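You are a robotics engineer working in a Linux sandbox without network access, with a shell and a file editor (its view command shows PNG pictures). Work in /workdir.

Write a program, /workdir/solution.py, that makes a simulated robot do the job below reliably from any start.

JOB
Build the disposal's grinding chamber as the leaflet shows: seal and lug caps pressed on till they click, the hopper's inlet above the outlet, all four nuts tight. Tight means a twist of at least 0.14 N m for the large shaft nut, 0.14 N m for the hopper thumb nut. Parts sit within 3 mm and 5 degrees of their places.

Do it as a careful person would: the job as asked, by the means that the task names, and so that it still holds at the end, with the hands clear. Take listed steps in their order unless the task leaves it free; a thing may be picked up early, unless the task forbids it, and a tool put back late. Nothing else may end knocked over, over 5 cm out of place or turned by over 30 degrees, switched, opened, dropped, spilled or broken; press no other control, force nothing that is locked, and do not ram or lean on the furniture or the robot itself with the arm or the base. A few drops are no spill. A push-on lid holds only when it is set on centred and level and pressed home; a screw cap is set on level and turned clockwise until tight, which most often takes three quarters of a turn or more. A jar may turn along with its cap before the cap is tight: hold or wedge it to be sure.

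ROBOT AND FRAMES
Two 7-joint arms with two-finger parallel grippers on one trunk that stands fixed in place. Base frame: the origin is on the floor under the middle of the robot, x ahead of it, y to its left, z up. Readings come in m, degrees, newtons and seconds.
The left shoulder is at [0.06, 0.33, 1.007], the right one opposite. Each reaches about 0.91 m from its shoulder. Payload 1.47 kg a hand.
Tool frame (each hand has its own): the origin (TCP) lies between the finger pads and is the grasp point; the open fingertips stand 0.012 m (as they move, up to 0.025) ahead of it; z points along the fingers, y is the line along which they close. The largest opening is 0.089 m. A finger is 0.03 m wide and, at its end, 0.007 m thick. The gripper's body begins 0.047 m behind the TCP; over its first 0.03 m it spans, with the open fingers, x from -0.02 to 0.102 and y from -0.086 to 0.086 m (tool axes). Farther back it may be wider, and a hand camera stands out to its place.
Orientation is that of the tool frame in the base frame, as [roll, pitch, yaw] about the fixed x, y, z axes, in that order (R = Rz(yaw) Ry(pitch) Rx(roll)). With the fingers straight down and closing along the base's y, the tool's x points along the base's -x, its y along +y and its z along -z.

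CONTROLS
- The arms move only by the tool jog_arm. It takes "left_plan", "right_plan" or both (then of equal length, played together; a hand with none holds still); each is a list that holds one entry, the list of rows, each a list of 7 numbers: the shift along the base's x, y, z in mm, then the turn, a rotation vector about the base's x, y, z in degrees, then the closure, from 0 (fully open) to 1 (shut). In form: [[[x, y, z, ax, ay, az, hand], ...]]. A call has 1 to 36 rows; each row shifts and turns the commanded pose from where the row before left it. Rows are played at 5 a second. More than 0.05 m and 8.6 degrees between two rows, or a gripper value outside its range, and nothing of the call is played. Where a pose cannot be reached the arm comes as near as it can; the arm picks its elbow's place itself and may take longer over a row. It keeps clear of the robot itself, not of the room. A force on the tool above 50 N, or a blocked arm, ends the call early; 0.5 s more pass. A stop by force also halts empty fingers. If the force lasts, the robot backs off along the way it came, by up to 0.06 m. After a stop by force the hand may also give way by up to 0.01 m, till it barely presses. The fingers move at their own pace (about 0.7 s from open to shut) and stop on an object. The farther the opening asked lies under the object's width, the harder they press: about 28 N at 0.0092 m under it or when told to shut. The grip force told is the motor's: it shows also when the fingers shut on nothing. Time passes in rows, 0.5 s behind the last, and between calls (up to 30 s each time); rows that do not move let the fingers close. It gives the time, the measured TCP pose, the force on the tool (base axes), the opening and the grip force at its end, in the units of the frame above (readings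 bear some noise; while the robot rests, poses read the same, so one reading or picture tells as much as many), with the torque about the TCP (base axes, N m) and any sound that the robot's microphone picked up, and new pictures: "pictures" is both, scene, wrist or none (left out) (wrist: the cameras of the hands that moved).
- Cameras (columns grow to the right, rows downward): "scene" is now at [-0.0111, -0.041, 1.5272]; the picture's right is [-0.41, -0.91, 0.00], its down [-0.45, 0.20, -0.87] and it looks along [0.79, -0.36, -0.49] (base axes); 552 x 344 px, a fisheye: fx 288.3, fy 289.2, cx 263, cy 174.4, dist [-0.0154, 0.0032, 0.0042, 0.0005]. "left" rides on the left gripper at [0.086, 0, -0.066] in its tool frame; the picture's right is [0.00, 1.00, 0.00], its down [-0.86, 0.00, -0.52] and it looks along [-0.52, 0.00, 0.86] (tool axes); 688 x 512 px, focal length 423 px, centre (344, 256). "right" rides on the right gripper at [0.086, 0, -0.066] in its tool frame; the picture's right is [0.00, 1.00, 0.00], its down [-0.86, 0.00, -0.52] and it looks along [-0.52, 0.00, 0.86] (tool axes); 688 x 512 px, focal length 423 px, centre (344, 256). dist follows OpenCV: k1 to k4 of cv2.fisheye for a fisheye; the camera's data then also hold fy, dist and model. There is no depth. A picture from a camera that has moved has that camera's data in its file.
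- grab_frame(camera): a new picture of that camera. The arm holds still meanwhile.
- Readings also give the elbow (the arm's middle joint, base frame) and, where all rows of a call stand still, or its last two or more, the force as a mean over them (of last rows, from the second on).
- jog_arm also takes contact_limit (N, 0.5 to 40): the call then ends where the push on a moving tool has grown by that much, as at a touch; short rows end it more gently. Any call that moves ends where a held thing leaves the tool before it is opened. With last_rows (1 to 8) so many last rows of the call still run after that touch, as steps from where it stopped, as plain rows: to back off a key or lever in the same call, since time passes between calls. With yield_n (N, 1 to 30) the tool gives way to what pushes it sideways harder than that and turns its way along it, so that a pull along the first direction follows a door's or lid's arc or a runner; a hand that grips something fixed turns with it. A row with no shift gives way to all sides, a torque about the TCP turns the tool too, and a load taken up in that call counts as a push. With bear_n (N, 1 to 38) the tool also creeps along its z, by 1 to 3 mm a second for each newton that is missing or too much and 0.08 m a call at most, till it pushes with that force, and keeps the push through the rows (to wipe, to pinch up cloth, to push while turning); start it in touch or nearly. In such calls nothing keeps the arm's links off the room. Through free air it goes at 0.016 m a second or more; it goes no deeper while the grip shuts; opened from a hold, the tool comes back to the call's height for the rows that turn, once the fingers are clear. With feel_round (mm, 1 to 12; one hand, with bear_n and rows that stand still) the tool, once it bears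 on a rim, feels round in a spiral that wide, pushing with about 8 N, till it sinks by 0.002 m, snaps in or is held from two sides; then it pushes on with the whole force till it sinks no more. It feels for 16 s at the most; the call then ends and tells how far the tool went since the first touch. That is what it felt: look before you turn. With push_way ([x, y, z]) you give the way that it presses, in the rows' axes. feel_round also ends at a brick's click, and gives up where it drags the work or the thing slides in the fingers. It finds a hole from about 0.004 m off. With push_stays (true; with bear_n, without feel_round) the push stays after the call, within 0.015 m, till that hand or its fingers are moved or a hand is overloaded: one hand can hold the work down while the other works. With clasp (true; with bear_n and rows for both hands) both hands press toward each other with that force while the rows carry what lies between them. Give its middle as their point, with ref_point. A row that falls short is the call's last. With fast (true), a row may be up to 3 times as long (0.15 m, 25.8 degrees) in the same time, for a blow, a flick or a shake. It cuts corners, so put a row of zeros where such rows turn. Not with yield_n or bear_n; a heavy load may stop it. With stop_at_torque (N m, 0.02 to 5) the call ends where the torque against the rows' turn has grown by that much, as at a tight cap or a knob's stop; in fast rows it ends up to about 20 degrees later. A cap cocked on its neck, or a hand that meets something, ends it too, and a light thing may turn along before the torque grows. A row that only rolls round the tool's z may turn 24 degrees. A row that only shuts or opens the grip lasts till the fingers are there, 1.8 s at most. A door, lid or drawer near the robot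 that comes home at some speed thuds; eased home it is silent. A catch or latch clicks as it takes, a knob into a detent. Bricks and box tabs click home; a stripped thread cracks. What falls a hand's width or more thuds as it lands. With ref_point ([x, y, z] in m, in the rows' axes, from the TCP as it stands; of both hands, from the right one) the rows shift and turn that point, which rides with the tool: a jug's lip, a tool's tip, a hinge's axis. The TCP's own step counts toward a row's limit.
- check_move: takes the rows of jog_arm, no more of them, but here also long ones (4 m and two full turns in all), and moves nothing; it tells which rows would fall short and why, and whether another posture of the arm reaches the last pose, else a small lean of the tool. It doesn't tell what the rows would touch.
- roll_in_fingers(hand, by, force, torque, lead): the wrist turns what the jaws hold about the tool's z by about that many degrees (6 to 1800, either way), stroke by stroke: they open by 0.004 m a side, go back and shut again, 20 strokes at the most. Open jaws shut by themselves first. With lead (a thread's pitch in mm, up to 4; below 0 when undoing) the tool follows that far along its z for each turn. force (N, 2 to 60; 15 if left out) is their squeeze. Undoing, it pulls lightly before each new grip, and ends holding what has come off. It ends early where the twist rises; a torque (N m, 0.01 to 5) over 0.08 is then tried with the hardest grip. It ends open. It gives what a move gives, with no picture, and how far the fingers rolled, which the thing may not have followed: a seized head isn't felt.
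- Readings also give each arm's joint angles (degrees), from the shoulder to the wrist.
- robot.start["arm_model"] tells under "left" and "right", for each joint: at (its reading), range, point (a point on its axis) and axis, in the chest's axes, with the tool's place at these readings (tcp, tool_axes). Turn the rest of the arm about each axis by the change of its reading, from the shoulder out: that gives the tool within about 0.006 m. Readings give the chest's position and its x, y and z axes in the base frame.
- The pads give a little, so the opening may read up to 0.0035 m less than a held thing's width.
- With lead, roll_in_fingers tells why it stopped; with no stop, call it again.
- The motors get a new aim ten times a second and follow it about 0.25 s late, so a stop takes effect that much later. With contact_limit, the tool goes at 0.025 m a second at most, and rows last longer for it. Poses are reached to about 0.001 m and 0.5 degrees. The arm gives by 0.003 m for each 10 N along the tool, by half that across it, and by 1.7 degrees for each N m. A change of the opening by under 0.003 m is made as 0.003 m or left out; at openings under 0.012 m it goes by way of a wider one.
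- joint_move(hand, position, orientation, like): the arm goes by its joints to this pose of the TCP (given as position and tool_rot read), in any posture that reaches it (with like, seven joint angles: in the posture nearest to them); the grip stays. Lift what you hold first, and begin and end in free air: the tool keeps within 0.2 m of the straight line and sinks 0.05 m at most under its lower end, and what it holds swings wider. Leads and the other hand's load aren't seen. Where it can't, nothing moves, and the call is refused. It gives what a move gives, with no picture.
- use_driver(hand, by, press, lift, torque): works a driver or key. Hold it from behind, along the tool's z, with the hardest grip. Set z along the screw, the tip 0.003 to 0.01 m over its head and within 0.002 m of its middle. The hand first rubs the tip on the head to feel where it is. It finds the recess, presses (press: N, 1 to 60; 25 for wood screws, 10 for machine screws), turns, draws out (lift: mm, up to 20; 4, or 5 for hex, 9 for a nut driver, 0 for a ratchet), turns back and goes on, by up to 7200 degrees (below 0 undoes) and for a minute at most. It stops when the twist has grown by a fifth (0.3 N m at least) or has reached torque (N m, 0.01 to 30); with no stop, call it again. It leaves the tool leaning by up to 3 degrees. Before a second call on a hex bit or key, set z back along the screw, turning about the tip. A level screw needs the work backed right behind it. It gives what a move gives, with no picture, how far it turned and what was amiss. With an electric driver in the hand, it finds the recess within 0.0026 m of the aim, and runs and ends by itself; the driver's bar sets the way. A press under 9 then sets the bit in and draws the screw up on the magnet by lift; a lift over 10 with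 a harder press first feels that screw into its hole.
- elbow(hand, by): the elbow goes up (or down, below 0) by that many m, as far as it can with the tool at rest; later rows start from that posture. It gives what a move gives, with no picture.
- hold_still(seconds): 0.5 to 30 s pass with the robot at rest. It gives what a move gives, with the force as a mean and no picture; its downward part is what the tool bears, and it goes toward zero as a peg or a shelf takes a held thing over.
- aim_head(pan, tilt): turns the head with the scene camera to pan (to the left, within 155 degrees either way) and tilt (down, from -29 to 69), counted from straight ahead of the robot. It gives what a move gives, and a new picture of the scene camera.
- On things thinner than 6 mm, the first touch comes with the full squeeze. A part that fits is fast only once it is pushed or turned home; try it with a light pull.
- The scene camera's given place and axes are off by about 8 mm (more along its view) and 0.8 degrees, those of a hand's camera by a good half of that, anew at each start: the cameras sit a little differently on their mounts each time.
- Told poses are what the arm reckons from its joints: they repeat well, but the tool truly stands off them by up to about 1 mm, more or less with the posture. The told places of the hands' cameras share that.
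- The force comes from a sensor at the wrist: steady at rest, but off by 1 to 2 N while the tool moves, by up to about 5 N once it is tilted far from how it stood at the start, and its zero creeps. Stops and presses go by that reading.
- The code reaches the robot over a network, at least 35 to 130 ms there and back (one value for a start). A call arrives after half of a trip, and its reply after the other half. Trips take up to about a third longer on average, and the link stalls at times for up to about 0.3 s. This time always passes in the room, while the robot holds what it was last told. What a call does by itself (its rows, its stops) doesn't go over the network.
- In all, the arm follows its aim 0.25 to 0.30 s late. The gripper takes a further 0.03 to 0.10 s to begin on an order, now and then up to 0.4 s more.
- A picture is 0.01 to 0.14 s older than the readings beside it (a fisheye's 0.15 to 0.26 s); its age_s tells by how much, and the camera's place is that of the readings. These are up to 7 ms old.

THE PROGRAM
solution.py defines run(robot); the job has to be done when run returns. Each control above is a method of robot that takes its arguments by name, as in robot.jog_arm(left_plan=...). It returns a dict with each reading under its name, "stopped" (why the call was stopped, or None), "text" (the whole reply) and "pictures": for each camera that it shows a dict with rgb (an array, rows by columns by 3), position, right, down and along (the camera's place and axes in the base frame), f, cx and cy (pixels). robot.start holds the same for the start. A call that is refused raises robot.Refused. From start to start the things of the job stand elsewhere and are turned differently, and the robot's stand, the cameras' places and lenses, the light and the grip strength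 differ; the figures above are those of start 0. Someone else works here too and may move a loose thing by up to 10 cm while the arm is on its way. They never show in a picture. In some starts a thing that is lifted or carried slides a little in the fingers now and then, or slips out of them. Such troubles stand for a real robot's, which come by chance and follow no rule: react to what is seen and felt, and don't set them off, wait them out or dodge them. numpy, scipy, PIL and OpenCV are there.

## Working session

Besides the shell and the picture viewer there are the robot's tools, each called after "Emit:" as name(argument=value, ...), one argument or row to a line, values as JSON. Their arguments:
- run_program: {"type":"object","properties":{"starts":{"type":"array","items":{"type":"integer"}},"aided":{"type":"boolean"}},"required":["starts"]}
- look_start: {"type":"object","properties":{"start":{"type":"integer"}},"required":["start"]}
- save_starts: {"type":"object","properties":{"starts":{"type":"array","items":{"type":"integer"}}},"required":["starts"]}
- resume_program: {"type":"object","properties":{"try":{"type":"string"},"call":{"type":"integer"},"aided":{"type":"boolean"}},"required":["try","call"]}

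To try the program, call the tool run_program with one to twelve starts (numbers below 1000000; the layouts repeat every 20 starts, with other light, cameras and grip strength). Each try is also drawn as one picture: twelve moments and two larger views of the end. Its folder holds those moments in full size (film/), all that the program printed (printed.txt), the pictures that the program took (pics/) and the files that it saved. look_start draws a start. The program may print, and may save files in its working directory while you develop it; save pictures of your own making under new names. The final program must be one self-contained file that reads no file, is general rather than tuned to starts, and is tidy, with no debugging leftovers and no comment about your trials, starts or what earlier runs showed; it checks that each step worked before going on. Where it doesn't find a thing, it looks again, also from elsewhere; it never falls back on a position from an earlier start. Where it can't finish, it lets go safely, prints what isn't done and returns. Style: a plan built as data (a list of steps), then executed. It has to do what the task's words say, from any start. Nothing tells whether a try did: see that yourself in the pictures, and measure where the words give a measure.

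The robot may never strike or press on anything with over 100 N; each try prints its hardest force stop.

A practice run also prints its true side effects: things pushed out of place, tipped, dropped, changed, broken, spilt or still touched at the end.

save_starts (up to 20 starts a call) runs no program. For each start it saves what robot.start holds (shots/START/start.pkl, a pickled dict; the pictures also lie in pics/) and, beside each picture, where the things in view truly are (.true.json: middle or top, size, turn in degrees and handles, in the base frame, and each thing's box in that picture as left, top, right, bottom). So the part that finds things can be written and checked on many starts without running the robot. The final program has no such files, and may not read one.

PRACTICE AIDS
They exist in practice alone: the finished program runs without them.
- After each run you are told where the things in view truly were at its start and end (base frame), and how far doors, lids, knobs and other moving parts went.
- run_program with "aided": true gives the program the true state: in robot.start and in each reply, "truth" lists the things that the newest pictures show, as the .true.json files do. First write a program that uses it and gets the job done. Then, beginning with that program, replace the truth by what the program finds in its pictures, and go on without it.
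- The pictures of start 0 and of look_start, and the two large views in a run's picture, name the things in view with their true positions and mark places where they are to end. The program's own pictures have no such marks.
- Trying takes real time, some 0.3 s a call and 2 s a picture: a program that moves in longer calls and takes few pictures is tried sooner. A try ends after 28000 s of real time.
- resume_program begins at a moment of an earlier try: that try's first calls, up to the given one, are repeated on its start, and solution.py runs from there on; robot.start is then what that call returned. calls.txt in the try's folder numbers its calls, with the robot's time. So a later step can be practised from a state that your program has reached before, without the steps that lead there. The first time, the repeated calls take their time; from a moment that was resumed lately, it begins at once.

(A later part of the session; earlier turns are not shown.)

```bash
cd /workdir; cat src/e_bench.py src/f_work.py
```

```text
# ---------------------------------------------------------------- the bench: what is where

USUAL_TABLE = 740.0             # where the search begins; the motor's fit then gives the height
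TRAY_DISTANCE = 290.0           # about how far to the sides of the motor the search for the trays begins
RESTS = {"left": (300, 410), "right": (300, -340)}
HEADROOM = 45.0
REACH_MARGIN = 8.0
FOUND, SURE = 0.45, 0.58        # shares of a shape's edges in a picture: for a find, and for a small thing to be beyond doubt
MOUNT_SLACK = np.array([5, 5, 5, 0.6, 0.6, 0.6])
CALIBRATION_VIEWS = [           # turn from the arm's line, lean, distance, and how far aside the camera aims
    (0, 25, 330, 0), (-60, 15, 240, 60), (-120, 0, 220, 0), (0, 0, 220, -70), (0, 35, 230, 70), (60, 15, 300, -80), (120, 0, 220, 0)]
SURVEY_VIEWS = [                # turn from the arm's line, distance, and how far beyond the tray's middle the camera aims
    (0, 410, 0), (0, 280, -70), (0, 300, 50), (45, 410, 0), (45, 280, -70), (0, 410, -130), (0, 410, 100)]
SEARCH_VIEWS = [                # turn from the arm's line, and how far ahead and inward of the last known place it aims
    (0, 0, 0), (45, 0, 0), (0, -150, 0), (0, 0, 170), (45, -60, -170), (0, 120, 0)]


def has_colour(thing, view):
    inner, outer, height = thing.kind.face
    face = np.linspace(inner, outer, 6)[:, None, None] * heading(np.arange(0, 360, 15.0)) + height * UP
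    hue, saturation, _ = view.colours(apply(thing.pose, face))
    if thing.kind.hue is None:
        return np.mean(saturation > 0.33) < 0.3
    least, share = (0.4, 0.3) if thing.kind.hue < 60 else (0.2, 0.1)    # the trays themselves are of a warm colour
    return np.mean((saturation > least) & (abs(wrap(hue - thing.kind.hue)) < 30)) > share


def resting_slack(kind):
    return [3, 3, 0.3 if kind.grip else 4, 0, 0, 4 * bool(kind.period)]


def refine(kind, pose, views, others, turns):
    """Fits a resting thing to the views, after the one of the turns that they bear out best."""
    fits = [fit(kind, pose @ level(yaw=turn), views, resting_slack(kind), others, rough=True) for turn in turns]
    return max(fits, key=lambda thing: thing.support)


def orient(tray, view):
    """Turns a tray end for end if the colour of the wooden sticks shows at its other end."""
    sticks = RACK + np.array([[(x, y, 0) for x in range(-65, 66, 3)] for y in (-38, -35, -32, 32, 35, 38)])
    tray.pose = max((tray.pose, tray.pose @ level(yaw=180)), key=lambda pose: np.prod(view.colours(apply(pose, sticks))[1:], 0).mean())


def sort_out(claims, wanted, known):
    """One thing for each of the wanted kinds, as far as they are found; of two parts in one place the clearer counts."""
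    found, wanted = [], list(wanted)
    for thing in sorted(claims, key=lambda claim: -claim.score):
        rivals = [other for other in (*found, *known) if other.kind.grip and thing.kind.grip]
        alone = all(apart(thing.pose, other.pose) > 0.8 * max(thing.shape.radius, other.shape.radius) for other in rivals)
        if alone and thing.score > FOUND and thing.kind in wanted:
            wanted.remove(thing.kind)
            found.append(thing)
    return found


class Bench:
    def __init__(self, robot):
        self.robot = robot
        self.arms = [Arm(robot, side) for side in ("left", "right")]
        self.motor, self.trays, self.loose, self.fitted = None, [], [], []
        self.active = None      # the arm that is over the bench
        self.main = None        # the arm that is best placed between the motor and the parts tray

    @property
    def table(self):
        return self.motor.place[2] - FLANGE if self.motor else USUAL_TABLE

    def things(self, *but):
        return [t for t in (self.motor, *self.trays, *self.loose, *self.fitted) if t and t not in but]

    def nearest_arm(self, point):
        return min(self.arms, key=lambda arm: norm(arm.shoulder[:2] - point[:2]))

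    def move_motor(self, pose):
        change = pose @ inv(self.motor.pose)
        for thing in (self.motor, *self.fitted):
            thing.pose = change @ thing.pose

    def clearance(self, shape, poses, things, most=10.0):
        """For each pose, the least gap between the shape and the things or the table."""
        poses = np.reshape(poses, (-1, 4, 4))
        points = shape.skin @ poses[:, :3, :3].transpose(0, 2, 1) + poses[:, None, :3, 3]
        gaps = np.minimum(points[..., 2] - self.table, most)
        for thing in things:
            near = points[..., 2] < thing.place[2] + thing.shape.high + most
            near[near] = norm(points[near][:, :2] - thing.place[:2], axis=1) < thing.shape.radius + most
            if near.any():
                gaps[near] = np.minimum(gaps[near], thing.gap(points[near]))
        return gaps.min(1)

    def settled(self, kind, pose):
        """The pose at the height at which the thing rests there: on the table, a tray or the tray's sticks."""
        if not kind.grip:
            return pose
        height = 0.0
        for tray in self.trays:
            local = apply(inv(tray.pose), pose[:3, 3])
            if (abs(local[:2]) < (125, 165)).all():
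                racked = tray.kind is HOPPER_TRAY and kind.big and norm(local[:2] - RACK[:2]) < 30
                height = STICKS if racked else TRAY_FLOOR
        return shifted(pose, (self.table + height - pose[2, 3]) * UP)

    # getting about

    def strain(self, arm, tools, opening, lift, obstacles):
        """How awkward each pose of the tool is; infinite where it can't be reached or the hand has no room on its way down."""
        tools = np.array(tools)
        joints, fine = arm.solve(tools)
        fine &= arm.reaches([shifted(t, lift * UP + REACH_MARGIN * heading(arm.radial(t[:3, 3]))) for t in tools])
        costs = np.full(len(tools), np.inf)
        if fine.any():
            tools, roll = tools[fine], abs(joints[fine, 6])
            gaps = np.min([self.clearance(hand_kind(round(opening), True).shape, [shifted(t, height * UP) for t in tools], obstacles, 4.0)
                           for height in np.arange(2.5, 3 + 2 * lift, 25)], 0)
            aside = arm.outward * (tools[:, :3, :3] @ WRIST) @ heading(arm.radial(tools[0, :3, 3]) + 90)
            costs[fine] = np.where(gaps > 1.5, 3 * (4 - gaps), np.inf) + 0.02 * roll + 0.1 * (roll - 120).clip(0) + 0.1 * aside.clip(0)
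        return costs

    def rest(self, arm):
        self.travel(arm, frame((*RESTS[arm.side], self.table + 330), attitude(0)), alone=False)

    def aloft(self, arm, pose):
        """A pose over this one in which the hand and its load are above everything."""
        points = apply(pose, hand_kind(round(arm.opening), True).shape.skin)
        if arm.load:
            points = np.r_[points, apply(pose @ arm.hold, arm.load.shape.skin)]
        top = max([t.place[2] + t.shape.high for t in self.things(arm.load)], default=USUAL_TABLE + 200)
        lacking = top + HEADROOM - points[:, 2].min()
        return arm.drawn_in(shifted(pose, lacking * UP)) if lacking > 5 else pose

    def travel(self, arm, goal, opening=None, alone=True):
        """Brings the tool to a pose by way of the free air above the bench, with the other arm out of its way."""
        if alone and self.active is not arm:
            self.rest(next(other for other in self.arms if other is not arm))
            self.active = arm
        here = arm.pose
        if (start := self.aloft(arm, here)) is not here:
            arm.glide(start)
        arm.swing(end := self.aloft(arm, goal))
        if opening is not None:
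            arm.open_to(opening)
        if end is not goal:
            arm.glide(goal)

    def overlook(self, arm, point, distance=410.0, turn=0.0):
        self.travel(arm, arm.vantage(point, turn, 25, distance))
        return arm.look()

    # finding things

    def guesses(self, kind, view, centre, reach, others):
        """All that has the shape of a thing of this kind, resting near a point."""
        return [refine(kind, self.settled(kind, pose), [view], others, kind.likes) for pose in search(kind, view, centre, reach)]

    def claims(self, kinds, view, centre, reach, others):
        """All that has the shape and the colour of a thing of one of these kinds, resting near a point."""
        return [thing for kind in dict.fromkeys(kinds) for thing in self.guesses(kind, view, centre, reach, others)
                if thing.score > FOUND and (not kind.grip or has_colour(thing, view))]

    def detect(self, kinds, view, centre, reach, others):
        """The clearest things of these kinds near a point that are none of the others."""
        return sort_out(self.claims(kinds, view, centre, reach, others), kinds, others)

    def spot(self, part, view, reach, others):
        """Updates the pose of a loose part from a close view, and tells whether it is still about where it was."""
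        kind, yaw = part.kind, yaw_of(part.pose)
        poses = search(kind, view, part.place, reach, yaw + np.arange(-6, 7, 3) * bool(kind.period))
        for seen in sort_out([refine(kind, self.settled(kind, pose), [view], others, (0,)) for pose in poses], [kind], others):
            print("  spot", (seen.place - part.place).round(2), round(wrap(yaw_of(seen.pose) - yaw), 1), round(seen.score, 2))  # dbg
            if (kind.big or seen.score > SURE) and abs(wrap(yaw_of(seen.pose) - yaw)) < 15:
                part.pose = seen.pose
                return True
        return False

    def inspect(self, arm, find, kinds, others):
        """What a close look makes of a small part that was seen from afar, if it bears the find out."""
        options = np.array([(arm.radial(find.place) + turn, lean, distance)
                            for turn in range(-120, 121, 30) for lean in (0, 15, 30) for distance in (165, 260)])
        poses = [viewpoint(find.place, *option) for option in options]
        across = abs(np.cos(np.radians(options[:, 0] - yaw_of(find.pose)))) * (find.kind.quarters == 1)
        costs = self.strain(arm, poses, arm.opening, 40, others) + options @ (0, 0.2, 0.2) + 8 * across
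        if not np.isfinite(costs).any():
            return None
        self.travel(arm, poses[costs.argmin()])
        view = arm.look()
        seen = [thing for kind in kinds for thing in self.guesses(kind, view, find.place, 12, others)]
        print("  inspect", options[costs.argmin()].round(), [round(max([t.score for t in seen if t.kind is kind], default=0), 2) for kind in kinds])  # dbg
        return next((thing for thing in sort_out(seen, kinds, others) if thing.score > SURE), None)

    def glimpse_motor(self):
        """Where the head camera sees the motor's wooden board."""
        grid = np.stack(np.meshgrid(np.arange(150, 1100, 5.0), np.arange(-900, 900, 5.0), [self.table], indexing="ij"), -1)[:, :, 0]
        for pan in (None, 0, -40, 40):
            if pan is not None:
                for arm in self.arms:
                    self.rest(arm)
                self.active = None
            reply = self.robot.start if pan is None else self.robot.aim_head(pan=pan, tilt=50)
            view = View(reply["pictures"]["scene"])
            hue, saturation, value = view.colours(grid)
            wood = (abs(hue - 32) < 12) & (saturation > 0.35) & (value > 0.12)
            wood &= view.within(view.project(grid)) & (norm(grid[..., :2], axis=2) < 1050)
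            wood = cv2.morphologyEx(wood.astype(np.float32), cv2.MORPH_OPEN, np.ones((3, 3)))
            share = cv2.GaussianBlur(cv2.blur(wood, (41, 41), borderType=cv2.BORDER_CONSTANT), (0, 0), 3)
            if share.max() > 0.1:
                yield grid.reshape(-1, 3)[share.argmax()]

    def calibrate(self, arm, thing):
        """Finds the error of the camera's mount from views all round a thing, and the thing's pose with it."""
        for _ in range(3):
            views = []
            for turn, lean, distance, aside in CALIBRATION_VIEWS:
                aim = thing.place + aside * heading(arm.radial(thing.place) + turn + 90)
                self.travel(arm, arm.vantage(aim, turn, lean, distance))
                views.append(arm.look())
            result = calibrated(thing, views, self.things(thing))
            if result.score > 0.55:
                thing.pose, arm.mount, arm.calibrated = result.pose, views[0].mount, True
                print("CAL", arm.side, arm.mount[:3, 3].round(2), unspin(arm.mount[:3, :3]).round(2), result.place.round(2), round(yaw_of(result.pose), 2), round(result.score, 2))  # dbg
                return
            self.relocate(thing, arm)
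        raise Trouble(f"the {arm.side} camera could not be calibrated")

    def find_motor(self):
        for point in self.glimpse_motor():
            arm = self.main = self.nearest_arm(point + TRAY_DISTANCE / 2 * heading(bearing(point) - 90))
            for turn in (0, -50):
                view = self.overlook(arm, point + FLANGE * UP, 330, turn)
                if found := self.detect([MOTOR], view, point + FLANGE * UP, 130, []):
                    self.motor = found[0]
                    return self.calibrate(arm, self.motor)
        raise Trouble("the motor was not found")

    def survey(self, side, tray_kind, kinds):
        """Finds a tray beside the motor and the parts that belong on it."""
        tray = Thing(tray_kind, level(self.motor.place - FLANGE * UP + TRAY_DISTANCE * heading(bearing(self.motor.place) + side)))
        arm = self.nearest_arm(tray.place)
        orient(tray, self.relocate(tray, arm))
        self.trays = [other for other in self.trays if other.kind is not tray_kind] + [tray]
        if not arm.calibrated:
            sample = Thing(kinds[0], tray.pose)
            self.relocate(sample, arm)
            self.calibrate(arm, sample)
        views, claims = [], []
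        for turn, distance, beyond in SURVEY_VIEWS:
            view = self.overlook(arm, tray.place + beyond * heading(arm.radial(tray.place)), distance, turn * arm.outward)
            if not views:
                lying = level((*tray.place[:2], self.table), yaw_of(tray.pose))
                tray.pose = fit(tray_kind, lying, [view], [3, 3, 0, 0, 0, 4], self.things(tray), (8, 6, 4, 3, 2)).pose
                orient(tray, view)
            views = [*views[-2:], view]
            claims += self.claims(kinds, view, tray.place + TRAY_FLOOR * UP, 220, self.things())
            found = sort_out([refine(t.kind, t.pose, views, self.things(), t.kind.likes) for t in claims], kinds, self.loose)
            print("  SURVEY", len(found), "of", len(kinds), " ".join(f"{t.kind.name.split()[-1]}{t.score:.2f}" for t in found))  # dbg
            if len(found) == len(kinds) and len(views) > 1:
                self.loose += found
                return
        raise Trouble("not all of its parts were found")

    def assembly(self):
        """The motor with all that is fitted to it, as one kind of thing."""
        solids = [solid for thing in (self.motor, *self.fitted) for solid in thing.shape.placed(inv(self.motor.pose) @ thing.pose)]
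< truncated lines 264-279 >
...               self.move_motor(find.pose)
                    else:
                        thing.kind, thing.pose = find.kind, find.pose
                    return view
        raise Trouble(f"the {thing.kind.name} was not found")


def calibrated(thing, views, others):
    """Fits one pose of the thing and one error of the camera's mount to all the views."""
    kind, yaw = thing.kind, yaw_of(thing.pose)
    places = np.array([(search(kind, view, thing.place, 25, [yaw]) or [thing.pose])[0][:3, 3] for view in views])
    slopes, misses = [], []
    for view, place in zip(views, places):
        across = np.eye(3) - np.outer(place - view.eye, place - view.eye) / norm(place - view.eye) ** 2
        slopes.append(across @ np.c_[np.eye(3)[:, :2], -view.pose[:3, :3]])
        misses.append(across @ (place - thing.place))
    step = np.linalg.lstsq(np.r_[np.concatenate(slopes), 0.1 * np.eye(5)], np.r_[np.concatenate(misses), np.zeros(5)], rcond=None)[0]
    for view in views:
        view.mount = view.mount @ frame(step[2:])
    slack = np.array([5, 5, 0.7 if kind.grip else 10, 0, 0, 2 * bool(kind.period)])
    return fit(kind, shifted(thing.pose, [*step[:2], 0]), views, slack, others, (4, 4, 3, 3, 2, 2, 1.5, 1, 1), mount_slack=MOUNT_SLACK)


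# ---------------------------------------------------------------- moving parts about

HOVER = 8.0
TIP_LEAN = 42.0                 # a part is tipped by taking it with the tool leaning so far,
TIP_TURNS = {1: 60, 2: 77}      # and turning the tool back: from its rim onto its base, or from its top onto its rim


def grasp(grip, azimuth, lean, side=0):
    """The pose of the tool on a part, in the part's frame."""
    axes, lean = attitude(azimuth, lean), np.radians(lean)
    end = side * grip.offset * axes[:, 1] + (grip.tips + FINGER * np.sin(lean)) * UP + 4 * np.tan(lean) * heading(azimuth)
    return frame(end - fingertips(grip.width) * axes[:, 2], axes)


@dataclass
class Route:
    """How to take a part to a pose: the tool's pose on the part, in the part's frame, when it takes it and when it lets go."""
    cost: float
    arm: Arm = None
    take: np.ndarray = None
    give: np.ndarray = None


class Mover(Bench):
    berth = None                # where the last part was picked up

    def route(self, part, goal, lift, most_lean, facing=None, start=None):
        """The easiest way to take a part to the goal pose. `facing` names the arms that may, and their azimuths there."""
        grip, start = part.kind.grip, part.pose if start is None else start
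        starts = np.arange(0, 360, grip.step)
        others, opening, best = self.things(part), grip.wide, Route(np.inf)
        for arm in facing or self.arms:
            if max(norm(pose[:2, 3] - arm.shoulder[:2]) for pose in (start, goal)) > 880:
                continue
            ends = np.array([facing[arm] - yaw_of(goal)]) if facing else starts
            misfit = np.where(abs(wrap(starts[:, None] - ends, part.kind.period)) > 1, np.inf, 0) if part.kind.period else 0
            for lean in np.arange(0, most_lean + 1, 5):
                base = lean + 40 * (not arm.calibrated) + 20 * (arm is not self.nearest_arm(start[:3, 3]))
                for side in ((-1, 1) if grip.offset else (0,)) if base < best.cost else ():
                    takes, gives = ([grasp(grip, a, lean, side) for a in angles] for angles in (starts, ends))
                    taking = self.strain(arm, start @ takes, opening, 40, [*others, Thing(part.kind, start)])
                    if np.isfinite(taking).any():
                        costs = base + misfit + taking[:, None] + self.strain(arm, goal @ gives, opening - 2, lift, others)
                        i, j = np.unravel_index(costs.argmin(), costs.shape)
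                        if costs[i, j] < best.cost:
                            best = Route(costs[i, j], arm, takes[i], gives[j])
        return best

    def free_spots(self, part, room=0.0, step=30):
        """Places on the trays where a part can be set down, with that much room round them, the easiest to reach first."""
        spots = [apply(tray.pose, np.array([x, y, TRAY_FLOOR])) for tray in self.trays
                 for x in range(-90, 91, step) for y in range(-120, 121, step)]
        spots = [spot for spot in spots if all(other.gap(spot[None] + 3 * UP) > room for other in self.loose if other is not part)]
        if part.shape.radius > 55:
            spots += [apply(tray.pose, RACK) for tray in self.trays if tray.kind is HOPPER_TRAY]
        held = Shape(Round(min(part.shape.radius, 70) + 2, 2, 30), Round(min(part.shape.radius + 25, 70), 9, 30))
        spots = [spot for spot in spots if self.clearance(held, level(spot), self.things(part))[0] > 0
                 and all(norm(spot[:2] - other.place[:2]) > part.shape.radius + 15 for other in self.loose if other is not part)]
        return sorted(spots, key=lambda spot: norm(spot - self.nearest_arm(spot).shoulder) + 0.3 * norm(spot - part.place))

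    def prepare(self, part, goal, lift, facing):
        """A route for a part to the goal. If no one grasp will do, the part is first set down nearer."""
        if not (route := self.route(part, goal, lift, part.kind.grip.lean, facing)).arm:
            stage, first = self.staging(part, goal, lift, facing)
            self.pick(part, first)
            self.set_down(first.arm, stage)
            if not (route := self.route(part, goal, lift, part.kind.grip.lean, facing)).arm:
                raise Trouble(f"the {part.kind.name} is out of reach")
        if not route.arm.calibrated:
            self.calibrate(route.arm, self.motor)
        return route

    def staging(self, part, goal, lift, facing):
        spots = self.free_spots(part)
        for spot in spots[:3] + spots[3::6]:
            options = []
            for yaw in np.arange(0, part.kind.period or 1, 30):
                stage = level(spot, yaw_of(goal) + yaw)
                if self.clearance(part.shape, shifted(stage, 2 * UP), self.things(part))[0] > 1:
                    onward = self.route(part, goal, lift, part.kind.grip.lean, facing, stage)
                    if onward.arm and (first := self.route(part, stage, 40, 25)).arm:
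                        options.append((first.cost + onward.cost, stage, first))
            if options:
                return min(options, key=lambda option: option[0])[1:]
        raise Trouble(f"the {part.kind.name} is out of reach")

    def aim(self, arm, part, reach):
        if not self.spot(part, arm.look(), reach, self.things(part)):
            raise Trouble(f"the {part.kind.name} is no longer where it was")

    def pick(self, part, route):
        arm, grip = route.arm, part.kind.grip
        print("PICK", part.kind.name, arm.side, "cost", round(route.cost, 1), "lean", round(180 - tilt_of(route.take)), "az", round(yaw_of(part.pose @ route.take)), float(arm.readings["clock"]))  # dbg
        height = part.shape.high - grip.tips + 14
        self.travel(arm, self.aloft(arm, part.pose @ route.take), grip.wide)
        self.aim(arm, part, 12)
        arm.glide(shifted(part.pose @ route.take, max(height, 40) * UP))
        arm.feel(shifted(part.pose @ route.take, height * UP), 4)
        self.aim(arm, part, 8)
        goal = part.pose @ route.take
        if not arm.feel(shifted(goal, (height - 10) * UP), 4) and arm.feel(goal):
            print("  touched", (arm.pose[:3, 3] - goal[:3, 3]).round(1))  # dbg
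            arm.rise(1.0)
        if arm.pose[2, 3] > goal[2, 3] + 4:
            raise Trouble(f"the fingers don't get round the {part.kind.name}")
        self.shut(arm, grip)
        self.berth = self.settled(part.kind, part.pose)
        arm.load, arm.hold = part, inv(shifted(goal, (arm.pose[2, 3] - goal[2, 3]) * UP)) @ goal @ inv(route.give)
        arm.taken = None
        self.gauge(arm, arm.look())
        arm.rise(40)
        self.gauge(arm, arm.look())

    def gauge(self, arm, view):
        """Measures how the part sits in the fingers, and checks that it has not slid far in them."""
        part, kind = arm.load, arm.load.kind
        if not arm.grips:
            raise Trouble(f"the {kind.name} has slipped out of the fingers")
        squashed = arm.pose @ np.diag([1, arm.opening / kind.grip.width if kind.grip.soft else 1, 1, 1])
        pinch = level(apply(arm.pose, (fingertips(kind.grip.width) - 4) * UP), yaw_of(arm.pose))

        def after(turn, down, slack):
            pose = pinch @ frame(-down * UP, spin(turn)) @ inv(pinch) @ squashed @ arm.hold
            return fit(kind, pose, [view], [2, 0.5, *slack, 2 * bool(kind.period)], self.things(part), WIDE, pinch)

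        seen = after((0, 0, 0), 0, (1, 0.7, 0.7) if kind.big else (0, 0.3, 0.3))
        if arm.taken:
            slid = ([after((tilt, 0, 0), down, (2, 2, 2)) for tilt, down in ((0, -3), (0, 3), (0, 6), (-5, 0), (5, 0))] if kind.big else
                    [after((0, tilt, 0), 0, (0, 0.3, 8)) for tilt in (-15, 0, 15)])
            seen = max([seen, *(t for t in slid if t.support > (1.6 if kind.big else 1.1) * seen.support)], key=lambda t: t.support)
        hold = inv(squashed) @ seen.pose
        hold = frame(hold[:3, 3], spin(unspin(hold[:3, :3])))
        arm.taken = arm.taken or Thing(kind, hold, seen.score)
        change = inv(arm.taken.pose) @ hold
        print("  firm", (hold[:3, 3] - arm.taken.place).round(1), round(tilt_of(change), 1), round(seen.score, 2))  # dbg
        if seen.score < max(0.35, 0.7 * arm.taken.score) or norm(change[:3, 3]) > (9 if kind.big else 1.6) or tilt_of(change) > 4:
            raise Trouble(f"the {kind.name} has slid in the fingers")
        part.pose, arm.hold = arm.pose @ hold, hold

    def shut(self, arm, grip):
        """Shuts the fingers, and checks that what they hold has the right width."""
        for more in (0, 3):
            arm.open_to(grip.width - grip.squeeze - more)
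            arm.settle()
            if arm.grips:
                break
        print("  grip", round(arm.opening, 1), arm.reading("finger_force"), arm.reading("force"))  # dbg
        if not (arm.grips and -2.8 - 4 * grip.soft < arm.opening - grip.width < 2.8):
            arm.open_to(grip.wide)
            raise Trouble("it is not between the fingers")

    def take_hold(self, arm, tool, grip):
        """Lowers the open fingers round something that is on the motor, and shuts them."""
        if arm.feel(tool, 3) and arm.pose[2, 3] > tool[2, 3] + 3:
            raise Trouble("the fingers don't get round it")
        self.shut(arm, grip)

    def let_go(self, arm, grip, height=30.0):
        arm.load = None
        arm.open_to(grip.wide - 2)
        arm.rise(height, 6)

    def set_down(self, arm, pose):
        part, goal = arm.load, pose @ inv(arm.hold)
        self.travel(arm, shifted(goal, 40 * UP))
        arm.feel(shifted(goal, -3 * UP))
        self.let_go(arm, part.kind.grip)
        part.pose = pose

    def put_aside(self, arm):
        """Sets the held part down where it came from, or else on a free spot that the hand can reach as it holds it."""
        part, others = arm.load, self.things(arm.load)
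        for place in [self.berth[:3, 3], *self.free_spots(part)]:
            poses = [level(place, yaw_of(self.berth) + turn) for turn in range(0, 360, 15)]
            costs = self.strain(arm, [pose @ inv(arm.hold) for pose in poses], part.kind.grip.wide, 40, others)
            costs[self.clearance(part.shape, [shifted(pose, 2 * UP) for pose in poses], others) < 0.5] = np.inf
            if np.isfinite(costs).any():
                return self.set_down(arm, poses[costs.argmin()])
        raise Trouble(f"there is no room to put the {part.kind.name} down")

    def free_hand(self, arm):
        """Draws the hand straight up from what it was at, and puts down what it still holds."""
        arm.settle()
        if not (arm.load and arm.grips):
            arm.load = None
            arm.open_to(arm.opening + 8)
        if arm.feel(self.aloft(arm, arm.pose), 4, 9) and arm.load:
            self.let_go(arm, arm.load.kind.grip)
        if arm.load:
            self.put_aside(arm)

    # parts that have tumbled

    def leaning_places(self, arm, part, tool, grip):
        """Level poses on free spots, the easiest first, in whose frame the arm can bring the leaning tool to its pose."""
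        top = max(thing.place[2] + thing.shape.high for thing in (self.motor, *self.fitted)) - self.motor.place[2]
        motor = Thing(Kind("room round the motor", Shape(Round(115, 0, 50), Round(90, 0, top + 20))), self.motor.pose)
        spots, options = self.free_spots(part, grip.width / 2 + 12, 15), []
        for spot in spots[::len(spots) // 60 + 1]:
            places = np.array([level(spot, azimuth) for azimuth in range(0, 360, 15)])
            joints, fine = arm.solve(places @ tool)
            fine &= (joints[:, 5] > 25) & (abs(joints[:, 3:]) < (150, 90, 150, 140)).all(1)
            if fine.any():
                costs = self.strain(arm, places[fine] @ tool, grip.wide, 40, [*self.things(part), motor]) + 0.3 * arm.crowding(joints[fine])
                options += [(cost + 0.01 * norm(spot - part.place), place) for cost, place in zip(costs, places[fine]) if cost < 10]
        return [place for _, place in sorted(options, key=lambda option: option[0])]

    def tip(self, part):
        """Takes a part to a free spot, takes it again there with the tool leaning, and sets it down leaning the other way."""
        arm, grip = self.nearest_arm(part.place), POSTURES[part.kind.name][0].grip
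        axes, middle = attitude(0, TIP_LEAN), part.shape.high / 2 * UP
        take = level(yaw=90) @ frame((-3, 0, 1.5) - axes @ (-FINGER, 0, fingertips(grip.width)), axes)
        tipped = frame(middle, spin([-TIP_TURNS[part.kind.quarters], 0, 0])) @ frame(-middle)
        tipped = shifted(tipped, (1 - apply(tipped @ take, hand_kind(round(grip.width)).shape.skin)[:, 2].min()) * UP)
        stages, ends = (self.leaning_places(arm, part, tool, grip) for tool in (take, tipped @ take))
        stage, route = next(((stage, route) for stage in stages[:20] if (route := self.route(part, stage, 40, 25)).arm), (None, None))
        if not (route and ends):
            raise Trouble(f"there is no room to set the {part.kind.name} upright")
        print("TIP", part.kind.name, part.kind.quarters, arm.side, stage[:3, 3].round(), round(yaw_of(stage)), ends[0][:3, 3].round(), round(yaw_of(ends[0])), len(stages), len(ends))  # dbg
        self.pick(part, route)
        self.set_down(route.arm, stage)
        part.kind = replace(part.kind, grip=grip)
        self.pick(part, Route(0, arm, take, take))
        self.set_down(arm, ends[0] @ tipped)

    def retrieve(self, part):
        """Finds a loose part anew, and sets it upright if it has tumbled."""
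        for _ in range(8):
            self.relocate(part)
            if not part.kind.quarters:
                return
            self.tip(part)
        raise Trouble(f"the {part.kind.name} could not be set upright")
```

```bash
cd /workdir; cat src/g_build.py
```

```text
# ---------------------------------------------------------------- screwing a nut on

SNUG, ENOUGH, TIGHT = 0.11, 0.16, 0.2     # N m; the job asks for 0.14
GIVE = 0.06                     # mm that the hand yields between strokes for each newton that pushes it aside


class Wrench:
    """A hand that turns a nut on its thread, stroke by stroke between two azimuths."""

    def __init__(self, arm, grip, pitch, seat, height, low, high):
        self.arm, self.grip, self.pitch = arm, grip, pitch
        self.seat, self.height = seat, height       # the height of the seat, and that of the nut over it as its turns tell
        self.middle, self.span = (low + high) / 2, high - low
        self.wide = grip.width + 5

    def roll(self, angle, opening):
        count = int(abs(angle) / 23) + 1
        return [self.arm.row(self.pitch * angle / count / 360 * UP, angle / count * UP, opening)] * count + [self.arm.row(opening=opening)]

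    def wind_back(self):
        arm = self.arm
        level_with_nut = self.seat + max(0, self.height) + self.grip.tips + fingertips(self.grip.width)
        shift = [*arm.reading("force")[:2] * GIVE, level_with_nut - arm.pose[2, 3]]
        return [arm.row(opening=self.wide), arm.row(shift, opening=self.wide),
                *self.roll(self.span / 2 - wrap(yaw_of(arm.pose) - self.middle), self.wide)]

    def run_down(self):
        """Makes a few quick strokes, and tells whether the nut has come snug."""
        arm = self.arm
        arm.asked = self.grip.width - 4
        rows, onward = self.wind_back(), [arm.row(), *self.roll(-self.span, arm.asked)]
        again = [arm.row(opening=self.wide), *self.roll(self.span, self.wide), *onward]
        repeats = (ROWS - 1 - len(rows) - len(onward)) // len(again)
        stopped = arm.play([*rows, *onward, *again * repeats, arm.row()], stop_at_torque=SNUG)
        print(f"[{self.height:.1f} M{arm.reading('moment')[2]:.2f} F{norm(arm.reading('force')):.0f}]" if stopped else ".", end="")  # dbg
        if stopped and "torque" not in stopped:
            raise Trouble(stopped)
        if not stopped and not arm.grips:
            raise Trouble("the nut is not between the fingers")
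        self.height -= self.pitch * self.span * (repeats + 1) / (1 + bool(stopped)) / 360
        return bool(stopped)

    def tighten(self):
        """Turns on in small steps, and tells the greatest twist that was read at rest."""
        arm = self.arm
        arm.play(self.wind_back())
        zero, most = arm.reading("moment")[2], 0.0
        arm.open_to(self.grip.width - 12)
        print("{", end="")  # dbg
        for _ in range(int(min(self.span, 60) / 3)):
            arm.play([arm.row(turn=-3 * UP)])
            most = max(most, arm.reading("moment")[2] - zero)
            print(round(100 * (arm.reading("moment")[2] - zero)), end=" ")  # dbg
            if most >= TIGHT:
                break
        print("}", end="")  # dbg
        return most

    def screw(self):
        self.arm.play([self.arm.row(-0.5 * UP), *self.roll(-self.span, self.arm.asked)], stop_at_torque=2 * SNUG)
        while self.height > -6 * self.pitch:
            if self.run_down():
                for wanted in (TIGHT, TIGHT, ENOUGH, ENOUGH):
                    if (twist := self.tighten()) >= wanted:
                        print(" stroke", round(self.span))  # dbg
                        return
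                    if twist < SNUG / 2:
                        break
        raise Trouble("the nut does not get tight")


# ---------------------------------------------------------------- the steps

SEATED = 2.5                    # the job allows 3
SHAFT_GRIP = Grip(12.4, 12, slack=16)


@dataclass
class Survey:
    """Find a tray to one side of the motor, and its parts."""
    side: float
    tray: Kind
    parts: list
    attempts = 2

    def __str__(self):
        return f"finding the {self.tray.name}"

    def do(self, builder):
        builder.survey(self.side, self.tray, self.parts)


@dataclass
class Chore:
    """Something that is done to the motor as a whole."""
    text: str
    do: object
    attempts = 3

    def __str__(self):
        return self.text


@dataclass
class Mount:
    """Put a part on. Heights count from its seat, which is given in the frame of the motor or of the fitted `guide`."""
    kind: Kind
    seat: np.ndarray
    entry: float                # the height at which it begins to slide over something
    rests: float = 0.0          # the height up to which it may stay before it is pressed, screwed or let fall
    guide: Kind = MOTOR
    snaps: float = 0.0          # the force with which it is pressed on till it clicks
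    pitch: float = 0.0          # of its thread
    drop: float = 0.0           # the height at which the fingers have to let it go
    blind: bool = False         # whether it hides its seat, which is then looked at beforehand
    attempts = 8

    def __str__(self):
        return f"fitting a {self.kind.name}"

    def do(self, builder):
        builder.mount(self)


class Builder(Mover):
    def __init__(self, robot):
        super().__init__(robot)
        self.home = None                        # where the motor stood, if it has been drawn nearer
        self.part, self.tight = None, False     # the part that is being fitted, and whether it has been screwed tight

    def carry_out(self, step):
        """Does a step. After a mishap it frees the hand, looks where things are now, and goes on from there."""
        for attempt in range(step.attempts):
            try:
                if attempt:
                    self.recover(step)
                return step.do(self)
            except Trouble as trouble:
                print(f"While {step}: {trouble}.")
        raise Trouble("it went wrong too often")

    def release(self, step):
        """Frees the hand that was at work. A part that is down on its seat stays there."""
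        if arm := self.active:
            if arm.load and self.over_seat(step) and self.height(step) <= step.rests + 2:
                arm.load = None
            self.free_hand(arm)

    def recover(self, step):
        self.release(step)
        near = self.part and apart(self.part.pose, self.seat(step)) < 60
        if self.motor:
            self.relocate(self.motor, self.main)
        if self.part and not (near and self.locate(self.main, step)):
            self.retrieve(self.part)

    def withdraw(self, step):
        try:
            self.release(step)
            self.clear_hands()
        except Trouble as trouble:
            print(f"The hands are not clear: {trouble}.")

    # where the part is to go

    def guide(self, step):
        return next(thing for thing in (self.motor, *self.fitted) if thing.kind is step.guide)

    def seat(self, step):
        guide = self.guide(step)
        return (guide.pose if guide.kind.period else frame(guide.place, self.motor.pose[:3, :3])) @ step.seat

    def height(self, step):
        return self.part.place[2] - self.seat(step)[2, 3]

    def over_seat(self, step):
        return apart(self.part.pose, self.seat(step)) < SEATED

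    def seated(self, step):
        fast = any(arm.clicked for arm in self.arms) if step.snaps else self.tight or not step.pitch
        return fast and self.over_seat(step) and self.height(step) < SEATED + step.drop

    def examine(self, thing, view, turns=(0,)):
        """A thing that has hardly moved, as a picture shows it; it may have made one of the turns."""
        slack, others = [1, 1, 0.5, 0, 0, 2 * bool(thing.kind.period)], self.things(thing)
        starts = [thing.pose @ level(yaw=turn) for turn in turns] + search(thing.kind, view, thing.place, 6, [yaw_of(thing.pose)])[:1]
        return max((fit(thing.kind, pose, [view], slack, others, (4, 3, 2, 1.5, 1, 1)) for pose in starts), key=lambda seen: seen.score)

    def track(self, guide, view):
        """Updates the pose of the motor or a fitted part from a picture, and tells whether it is still about where it was."""
        seen = self.examine(guide, view, (-7, -3.5, 0, 3.5, 7) if guide.kind is FLYWHEEL else (0,))
        print("  track", guide.kind.name.split()[-1], (seen.place - guide.place).round(1), round(wrap(yaw_of(seen.pose) - yaw_of(guide.pose)), 1), round(seen.score, 2))  # dbg
        if seen.score < 0.4:
            return False
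        riders = {MOTOR: self.fitted, FLYWHEEL: [t for t in self.fitted if t.kind in (LUG, CAP)]}.get(guide.kind, [])
        for rider in riders:
            rider.pose = seen.pose @ inv(guide.pose) @ rider.pose
        guide.pose = seen.pose
        return True

    def sight(self, guide, view):
        if not self.track(guide, view):
            raise Trouble(f"the {guide.kind.name} is no longer where it was")

    def locate(self, arm, step):
        """Looks for the part on or over its seat, from several sides if need be, and tells whether it is there."""
        part, tilt = self.part, 5 * bool(step.drop)
        slack = [0.5, 0.5, 4, tilt, tilt, 3 * bool(part.kind.period)]
        for turn in (None, 0, 60, -60):
            view = arm.look() if turn is None else self.overlook(arm, self.seat(step)[:3, 3], 230, turn)
            self.track(self.guide(step), view)
            seat = self.seat(step)
            for height in np.arange(0, step.entry, 5):
                seen = fit(part.kind, shifted(seat, height * UP), [view], slack, self.things(part), WIDE)
                if seen.score > 0.5 and apart(seen.pose, seat) < SEATED and (part.kind.hue is None or has_colour(seen, view)):
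                    print("  CONFIRM", turn or "", (seen.place - seat[:3, 3]).round(1), round(wrap(yaw_of(seen.pose) - yaw_of(seat)), 1), round(tilt_of(seen.pose), 1) or "", round(seen.score, 2))  # dbg
                    part.pose = seen.pose
                    return True
        return False

    # fitting a part

    def mount(self, step):
        if not self.part:
            self.part = min((t for t in self.loose if t.kind is step.kind), key=lambda t: apart(t.pose, self.motor.pose))
            self.tight = self.arms[0].clicked = self.arms[1].clicked = False
        if not self.seated(step) and not (self.locate(self.put_on(step), step) and self.seated(step)):
            raise Trouble("it does not show on its seat")
        self.part.pose = level(self.part.place - self.height(step) * UP, yaw_of(self.part.pose))
        self.loose.remove(self.part)
        self.fitted.append(self.part)
        self.part = None

    def put_on(self, step):
        """Brings the part onto its seat, makes it fast and lets go. Returns the arm that did it."""
        part, strokes = self.part, self.strokes(step) if step.pitch else {}
        facing = {arm: high for arm, (_, high) in strokes.items()}
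        goal, lift = shifted(self.seat(step), step.drop * UP), step.entry + HOVER - step.drop
        arm = (self.take_again if self.over_seat(step) else self.fetch)(step, goal, lift, facing)
        if not self.over_seat(step) or self.height(step) > step.rests + 2:
            self.insert(arm, step)
        if step.pitch:
            arm.load = None
            Wrench(arm, step.kind.grip, step.pitch, self.seat(step)[2, 3], self.height(step), *strokes[arm]).screw()
            self.tight = True
        if step.snaps:
            self.press(arm, step)
        self.let_go(arm, part.kind.grip)
        return arm

    def fetch(self, step, goal, lift, facing):
        route = self.prepare(self.part, goal, lift, facing)
        if step.blind:
            self.travel(route.arm, shifted(goal @ route.give, (lift + 20) * UP), step.kind.grip.wide)
            self.sight(self.guide(step), route.arm.look())
        self.pick(self.part, route)
        return route.arm

    def take_again(self, step, goal, lift, facing):
        """Takes hold of a part that is on the way down to its seat."""
        grip, route = step.kind.grip, self.route(self.part, goal, lift, step.kind.grip.lean, facing, goal)
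        if not (arm := route.arm):
            raise Trouble("it is out of reach")
        height = self.height(step)
        self.travel(arm, shifted(self.seat(step) @ route.give, max(step.entry + HOVER, height + 20) * UP), grip.wide - 2)
        self.track(self.guide(step), arm.look())
        self.take_hold(arm, shifted(self.seat(step) @ route.give, height * UP), grip)
        arm.load, arm.hold, arm.taken = self.part, inv(route.give), None
        arm.settle()
        return arm

    def insert(self, arm, step):
        def lower(limit):
            arm.feel(shifted(arm.pose, (step.drop - 3 - self.height(step)) * UP), 1.8, limit)

        arm.clicked = False
        self.travel(arm, shifted(self.seat(step), (step.entry + HOVER) * UP) @ inv(arm.hold))
        for _ in range(2):
            self.gauge(arm, view := arm.look())
            if not step.blind:
                self.sight(self.guide(step), view)
            tool = self.seat(step) @ inv(arm.hold)
            arm.glide(shifted(tool, (step.entry + 3) * UP), 4)
            arm.feel(shifted(tool, (step.drop - 3) * UP), 1.8)
            print("  down", (self.part.place - self.seat(step)[:3, 3]).round(1), round(arm.reading("force")[2]))  # dbg
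            if self.height(step) > step.rests + 1:
                lower(6)
                print("  again", (self.part.place - self.seat(step)[:3, 3]).round(1), round(arm.reading("force")[2]))  # dbg
            if self.height(step) > step.rests + 2 and arm.grips and not step.drop:
                arm.play([arm.row()] * 3, bear_n=8, feel_round=3, push_way=[0, 0, -1])
                print("  FELT", (self.part.place - self.seat(step)[:3, 3]).round(1), arm.reading("force"))  # dbg
                lower(4)
            missed = step.blind and self.height(step) < step.rests / 2 - 2
            if self.height(step) <= step.rests + 2 and arm.grips and not missed:
                return
            arm.feel(shifted(arm.pose, (step.entry + HOVER - self.height(step)) * UP), 3, 9)
        raise Trouble("it does not go on")

    def press(self, arm, step):
        """Presses the held part on till it clicks. A soft one is let go and pressed on its top."""
        grip = step.kind.grip
        if grip.soft:
            self.let_go(arm, grip, step.kind.shape.high + 4)
            arm.open_to(grip.width - 15)
        start = arm.pose
        for more in (0, 5, 10):
            arm.feel(shifted(start, -40 * UP), 1.5, step.snaps + more)
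            print("  press", more, arm.clicked, round(arm.pose[2, 3] - self.seat(step)[2, 3] - fingertips(arm.opening), 1), round(arm.reading("force")[2]))  # dbg
            if grip.soft or not arm.clicked:
                arm.play(arm.rows_to(start, 3))
            if arm.clicked:
                return
        raise Trouble("it does not click")

    def strokes(self, step):
        """For each arm that can turn a nut on its seat, the azimuths between which it can."""
        seat, grip, strokes = self.seat(step), step.kind.grip, {}
        for arm in self.arms:
            azimuths = arm.radial(seat[:3, 3]) + np.arange(-178, 179, 4)
            tools = [frame(seat[:3, 3]) @ grasp(grip, azimuth, 0) for azimuth in azimuths]
            free = np.isfinite(self.strain(arm, tools, grip.wide - 2, step.entry + HOVER, self.things(self.part)))
            runs = np.flatnonzero(np.diff(np.r_[0, free, 0])).reshape(-1, 2)
            if len(runs) and np.diff(runs).max() > 4:
                first, last = runs[np.diff(runs).argmax()]
                middle, half = (azimuths[first] + azimuths[last - 1]) / 2, min(57, (azimuths[last - 1] - azimuths[first]) / 2)
                strokes[arm] = middle - half, middle + half
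        if not strokes:
            raise Trouble("no hand has room to turn it")
        return strokes

    def true_up(self):
        """Turns the flywheel, which has play on its shaft, back by a cap, and then each lug by itself."""
        (wheel,), caps, lugs = ([t for t in self.fitted if t.kind is kind] for kind in (FLYWHEEL, CAP, LUG))
        arm = self.main
        for _ in range(8):
            view = self.overlook(arm, wheel.place, 200, wrap(yaw_of(self.motor.pose) + 90 - arm.radial(wheel.place), 180))
            self.sight(self.motor, view)
            self.sight(wheel, view)
            for lug in lugs:
                lug.pose = self.examine(lug, view, range(-12, 13, 6)).pose
            askew = {t: wrap(yaw_of(t.pose) - yaw_of(self.motor.pose), t.kind.period) for t in (wheel, *lugs)}
            print("  askew", np.round(list(askew.values()), 1))  # dbg
            if not (thing := next((t for t in askew if abs(askew[t]) > 2.2), None)):
                return
            if thing is wheel:
                self.twiddle(arm, min(caps, key=lambda cap: apart(cap.pose, arm.pose)), wheel.place, -askew[wheel])
            else:                               # a lug swings on a little by itself
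                self.twiddle(arm, thing, thing.place, -0.6 * askew[thing])
        raise Trouble("they stay askew")

    def twiddle(self, arm, part, pivot, angle):
        """Takes hold of a fitted part and turns it about a pivot."""
        grip = part.kind.grip
        tools = [level(part.place, yaw_of(self.motor.pose if part.kind is CAP else part.pose)) @ grasp(grip, azimuth, 0) for azimuth in (0, 180)]
        tool = tools[self.strain(arm, tools, grip.wide, 30, self.things()).argmin()]
        self.travel(arm, shifted(tool, 35 * UP), grip.wide)
        self.take_hold(arm, tool, grip)
        arm.glide(level(pivot, angle) @ level(-pivot) @ arm.pose, 1)
        self.let_go(arm, grip)

    # the motor as a whole

    def needs(self, motor):
        """The arms and the places of their tools that are the hardest to reach, for a pose of the motor."""
        nuts = [(self.main, motor @ stud @ shifted(grasp(THUMB_NUT.grip, 0, 0), 35 * UP)) for stud in STUDS]
        arm = self.nearest_arm(next(t for t in self.loose if t.kind is GASKET).place)
        return nuts + [(arm, frame(motor[:3, 3] + 45 * UP) @ grasp(GASKET.grip, arm.radial(motor[:3, 3]) - 90, 0, 1))]

    def comfortable(self, motors, margin):
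        fine = np.ones(len(motors), bool)
        for column in zip(*map(self.needs, motors)):
            arm = column[0][0]
            places = [pose[:3, 3] + (REACH_MARGIN + margin) * heading(arm.radial(pose[:3, 3])) for _, pose in column]
            fine &= arm.reaches([frame(place, attitude(arm.radial(place))) for place in places])
        return fine

    def draw_motor(self):
        """Pulls the motor by its shaft until the hands reach all its studs."""
        for _ in range(3):
            if self.comfortable([self.motor.pose], 2)[0]:
                return
            back = bearing(-self.motor.place)
            shifts = np.array([far * heading(back + aside) for far in range(15, 181, 5) for aside in range(-60, 61, 6)])
            shifts = shifts[self.comfortable([shifted(self.motor.pose, shift) for shift in shifts], 10)]
            if not len(shifts):
                break
            base = Shape(*[solid for solid in MOTOR.shape.solids if solid.rough])
            gaps = np.min([self.clearance(base, [shifted(self.motor.pose, share * shift + 8 * UP) for shift in shifts],
                                          self.things(self.motor), 8) for share in (0.5, 1)], 0)
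            best = (norm(shifts, axis=1) + 15 * (8 - gaps)).argmin()
            print("DRAW", shifts[best].round(), gaps[best].round())  # dbg
            self.pull(self.main, shifts[best])
        raise Trouble("the motor's studs are out of reach")

    def pull(self, arm, shift):
        grip = SHAFT_GRIP
        tools = [frame(self.motor.place) @ grasp(grip, bearing(shift) + side * turn, lean)
                 for lean in range(0, 31, 5) for turn in (90, 105, 120, 135) for side in (-1, 1)]
        costs = self.strain(arm, tools, grip.wide, 50, self.things()) + np.arange(len(tools))
        if not np.isfinite(costs).any():
            raise Trouble("the motor is out of reach")
        on_shaft = inv(self.motor.pose) @ tools[costs.argmin()]
        self.travel(arm, shifted(self.motor.pose @ on_shaft, 50 * UP), grip.wide)
        self.sight(self.motor, arm.look())
        self.take_hold(arm, self.motor.pose @ on_shaft, grip)
        self.home = self.motor.place if self.home is None else self.home
        arm.glide(shifted(arm.pose, shift * (1 + 2 / norm(shift))), 4)
        self.let_go(arm, grip, 50)
        self.move_motor(shifted(self.motor.pose, shift))
        self.relocate(self.motor, arm)
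        print("  motor", (self.motor.place - self.home).round(1), round(yaw_of(self.motor.pose), 1))  # dbg

    def return_motor(self):
        for _ in range(3):
            if self.home is None or norm(way := (self.home - self.motor.place) * (1, 1, 0)) < 25:
                return
            print("RETURN", way.round(1), round(yaw_of(self.motor.pose), 1))  # dbg
            self.push(way / norm(way), norm(way))
        raise Trouble("the motor is not back in its place")

    def push(self, ahead, distance):
        """Pushes the motor with shut fingers: low on its body so that it can't tip, and in one go, as jerks would swing the lugs."""
        point = self.motor.place + (55 - FLANGE) * UP - 70 * ahead
        tools = [frame(point - fingertips(0) * axes[:, 2], axes) for axes in (attitude(bearing(ahead), lean) for lean in range(55, 86, 2))]
        costs = {arm: sum(self.strain(arm, [shifted(tool, -back * ahead) for tool in tools], 0, 0, self.things()) for back in (5, 55))
                 for arm in self.arms}
        arm = min(costs, key=lambda arm: costs[arm].min() + 20 * (arm is not self.active))
        if not np.isfinite(costs[arm]).any():
            raise Trouble("no hand has room to push the motor")
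        touch = tools[costs[arm].argmin()]
        print("   lean", arm.side, round(180 - tilt_of(touch)), np.isfinite(costs[arm]).sum(), costs[arm].min().round())  # dbg
        self.travel(arm, shifted(touch, -55 * ahead), 0)
        if arm.feel(shifted(touch, 15 * ahead), 4):
            start = arm.pose
            arm.play(arm.rows_to(shifted(start, (distance + 10) * ahead + 4 * UP), 10))
            self.move_motor(shifted(self.motor.pose, apart(arm.pose, start) * ahead))
        for _ in range(2):
            arm.play(arm.rows_to(shifted(arm.pose, -30 * ahead), 8))
        self.relocate(self.motor, arm)
        print("  back", (self.motor.place - self.home).round(1), round(yaw_of(self.motor.pose), 1))  # dbg

    def clear_hands(self):
        for arm in self.arms:
            self.rest(arm)


# ---------------------------------------------------------------- the plan

PLAN = [
    Chore("finding the motor", Builder.find_motor),
    Survey(-90, PARTS_TRAY, [RING, FLYWHEEL, SEAL, SPACER, SHAFT_NUT, CAP, CAP, LUG, LUG, THUMB_NUT, THUMB_NUT, THUMB_NUT]),
    Survey(90, HOPPER_TRAY, [GASKET, HOPPER]),
    Chore("drawing the motor within reach", Builder.draw_motor),
    Mount(SEAL, level(), entry=50, rests=9, snaps=30),
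    Mount(SPACER, level(9 * UP), entry=41),
    Mount(FLYWHEEL, level(19 * UP), entry=31),
    Mount(SHAFT_NUT, level(40 * UP), entry=10, rests=8.5, pitch=1.25),
    *[Mount(LUG, shifted(pin, 4 * UP), entry=15, guide=FLYWHEEL) for pin in PINS],
    *[Mount(CAP, shifted(pin, 13.5 * UP), entry=5.5, rests=2.5, guide=FLYWHEEL, snaps=16) for pin in PINS],
    Chore("truing up the flywheel and its lugs", Builder.true_up),
    Mount(RING, level(), entry=51),
    Mount(GASKET, level(), entry=51, rests=36.5, drop=34, guide=RING, blind=True),
    Mount(HOPPER, level(8 * UP), entry=43, blind=True),
    *[Mount(THUMB_NUT, shifted(stud, 13 * UP), entry=13, rests=7, pitch=1.0, blind=True) for stud in STUDS],
    Chore("pushing the motor back to its place", Builder.return_motor),
    Chore("clearing the hands", Builder.clear_hands),
]


def run(robot):
    builder = Builder(robot)
    for number, step in enumerate(PLAN):
        try:
            builder.carry_out(step)
        except Exception as trouble:
            print(f"Stopped while {step}: {trouble}.")
            print("Not done: " + "; ".join(map(str, PLAN[number:])) + ".")
            builder.withdraw(step)
            return
    print("The grinding chamber is built.")
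```

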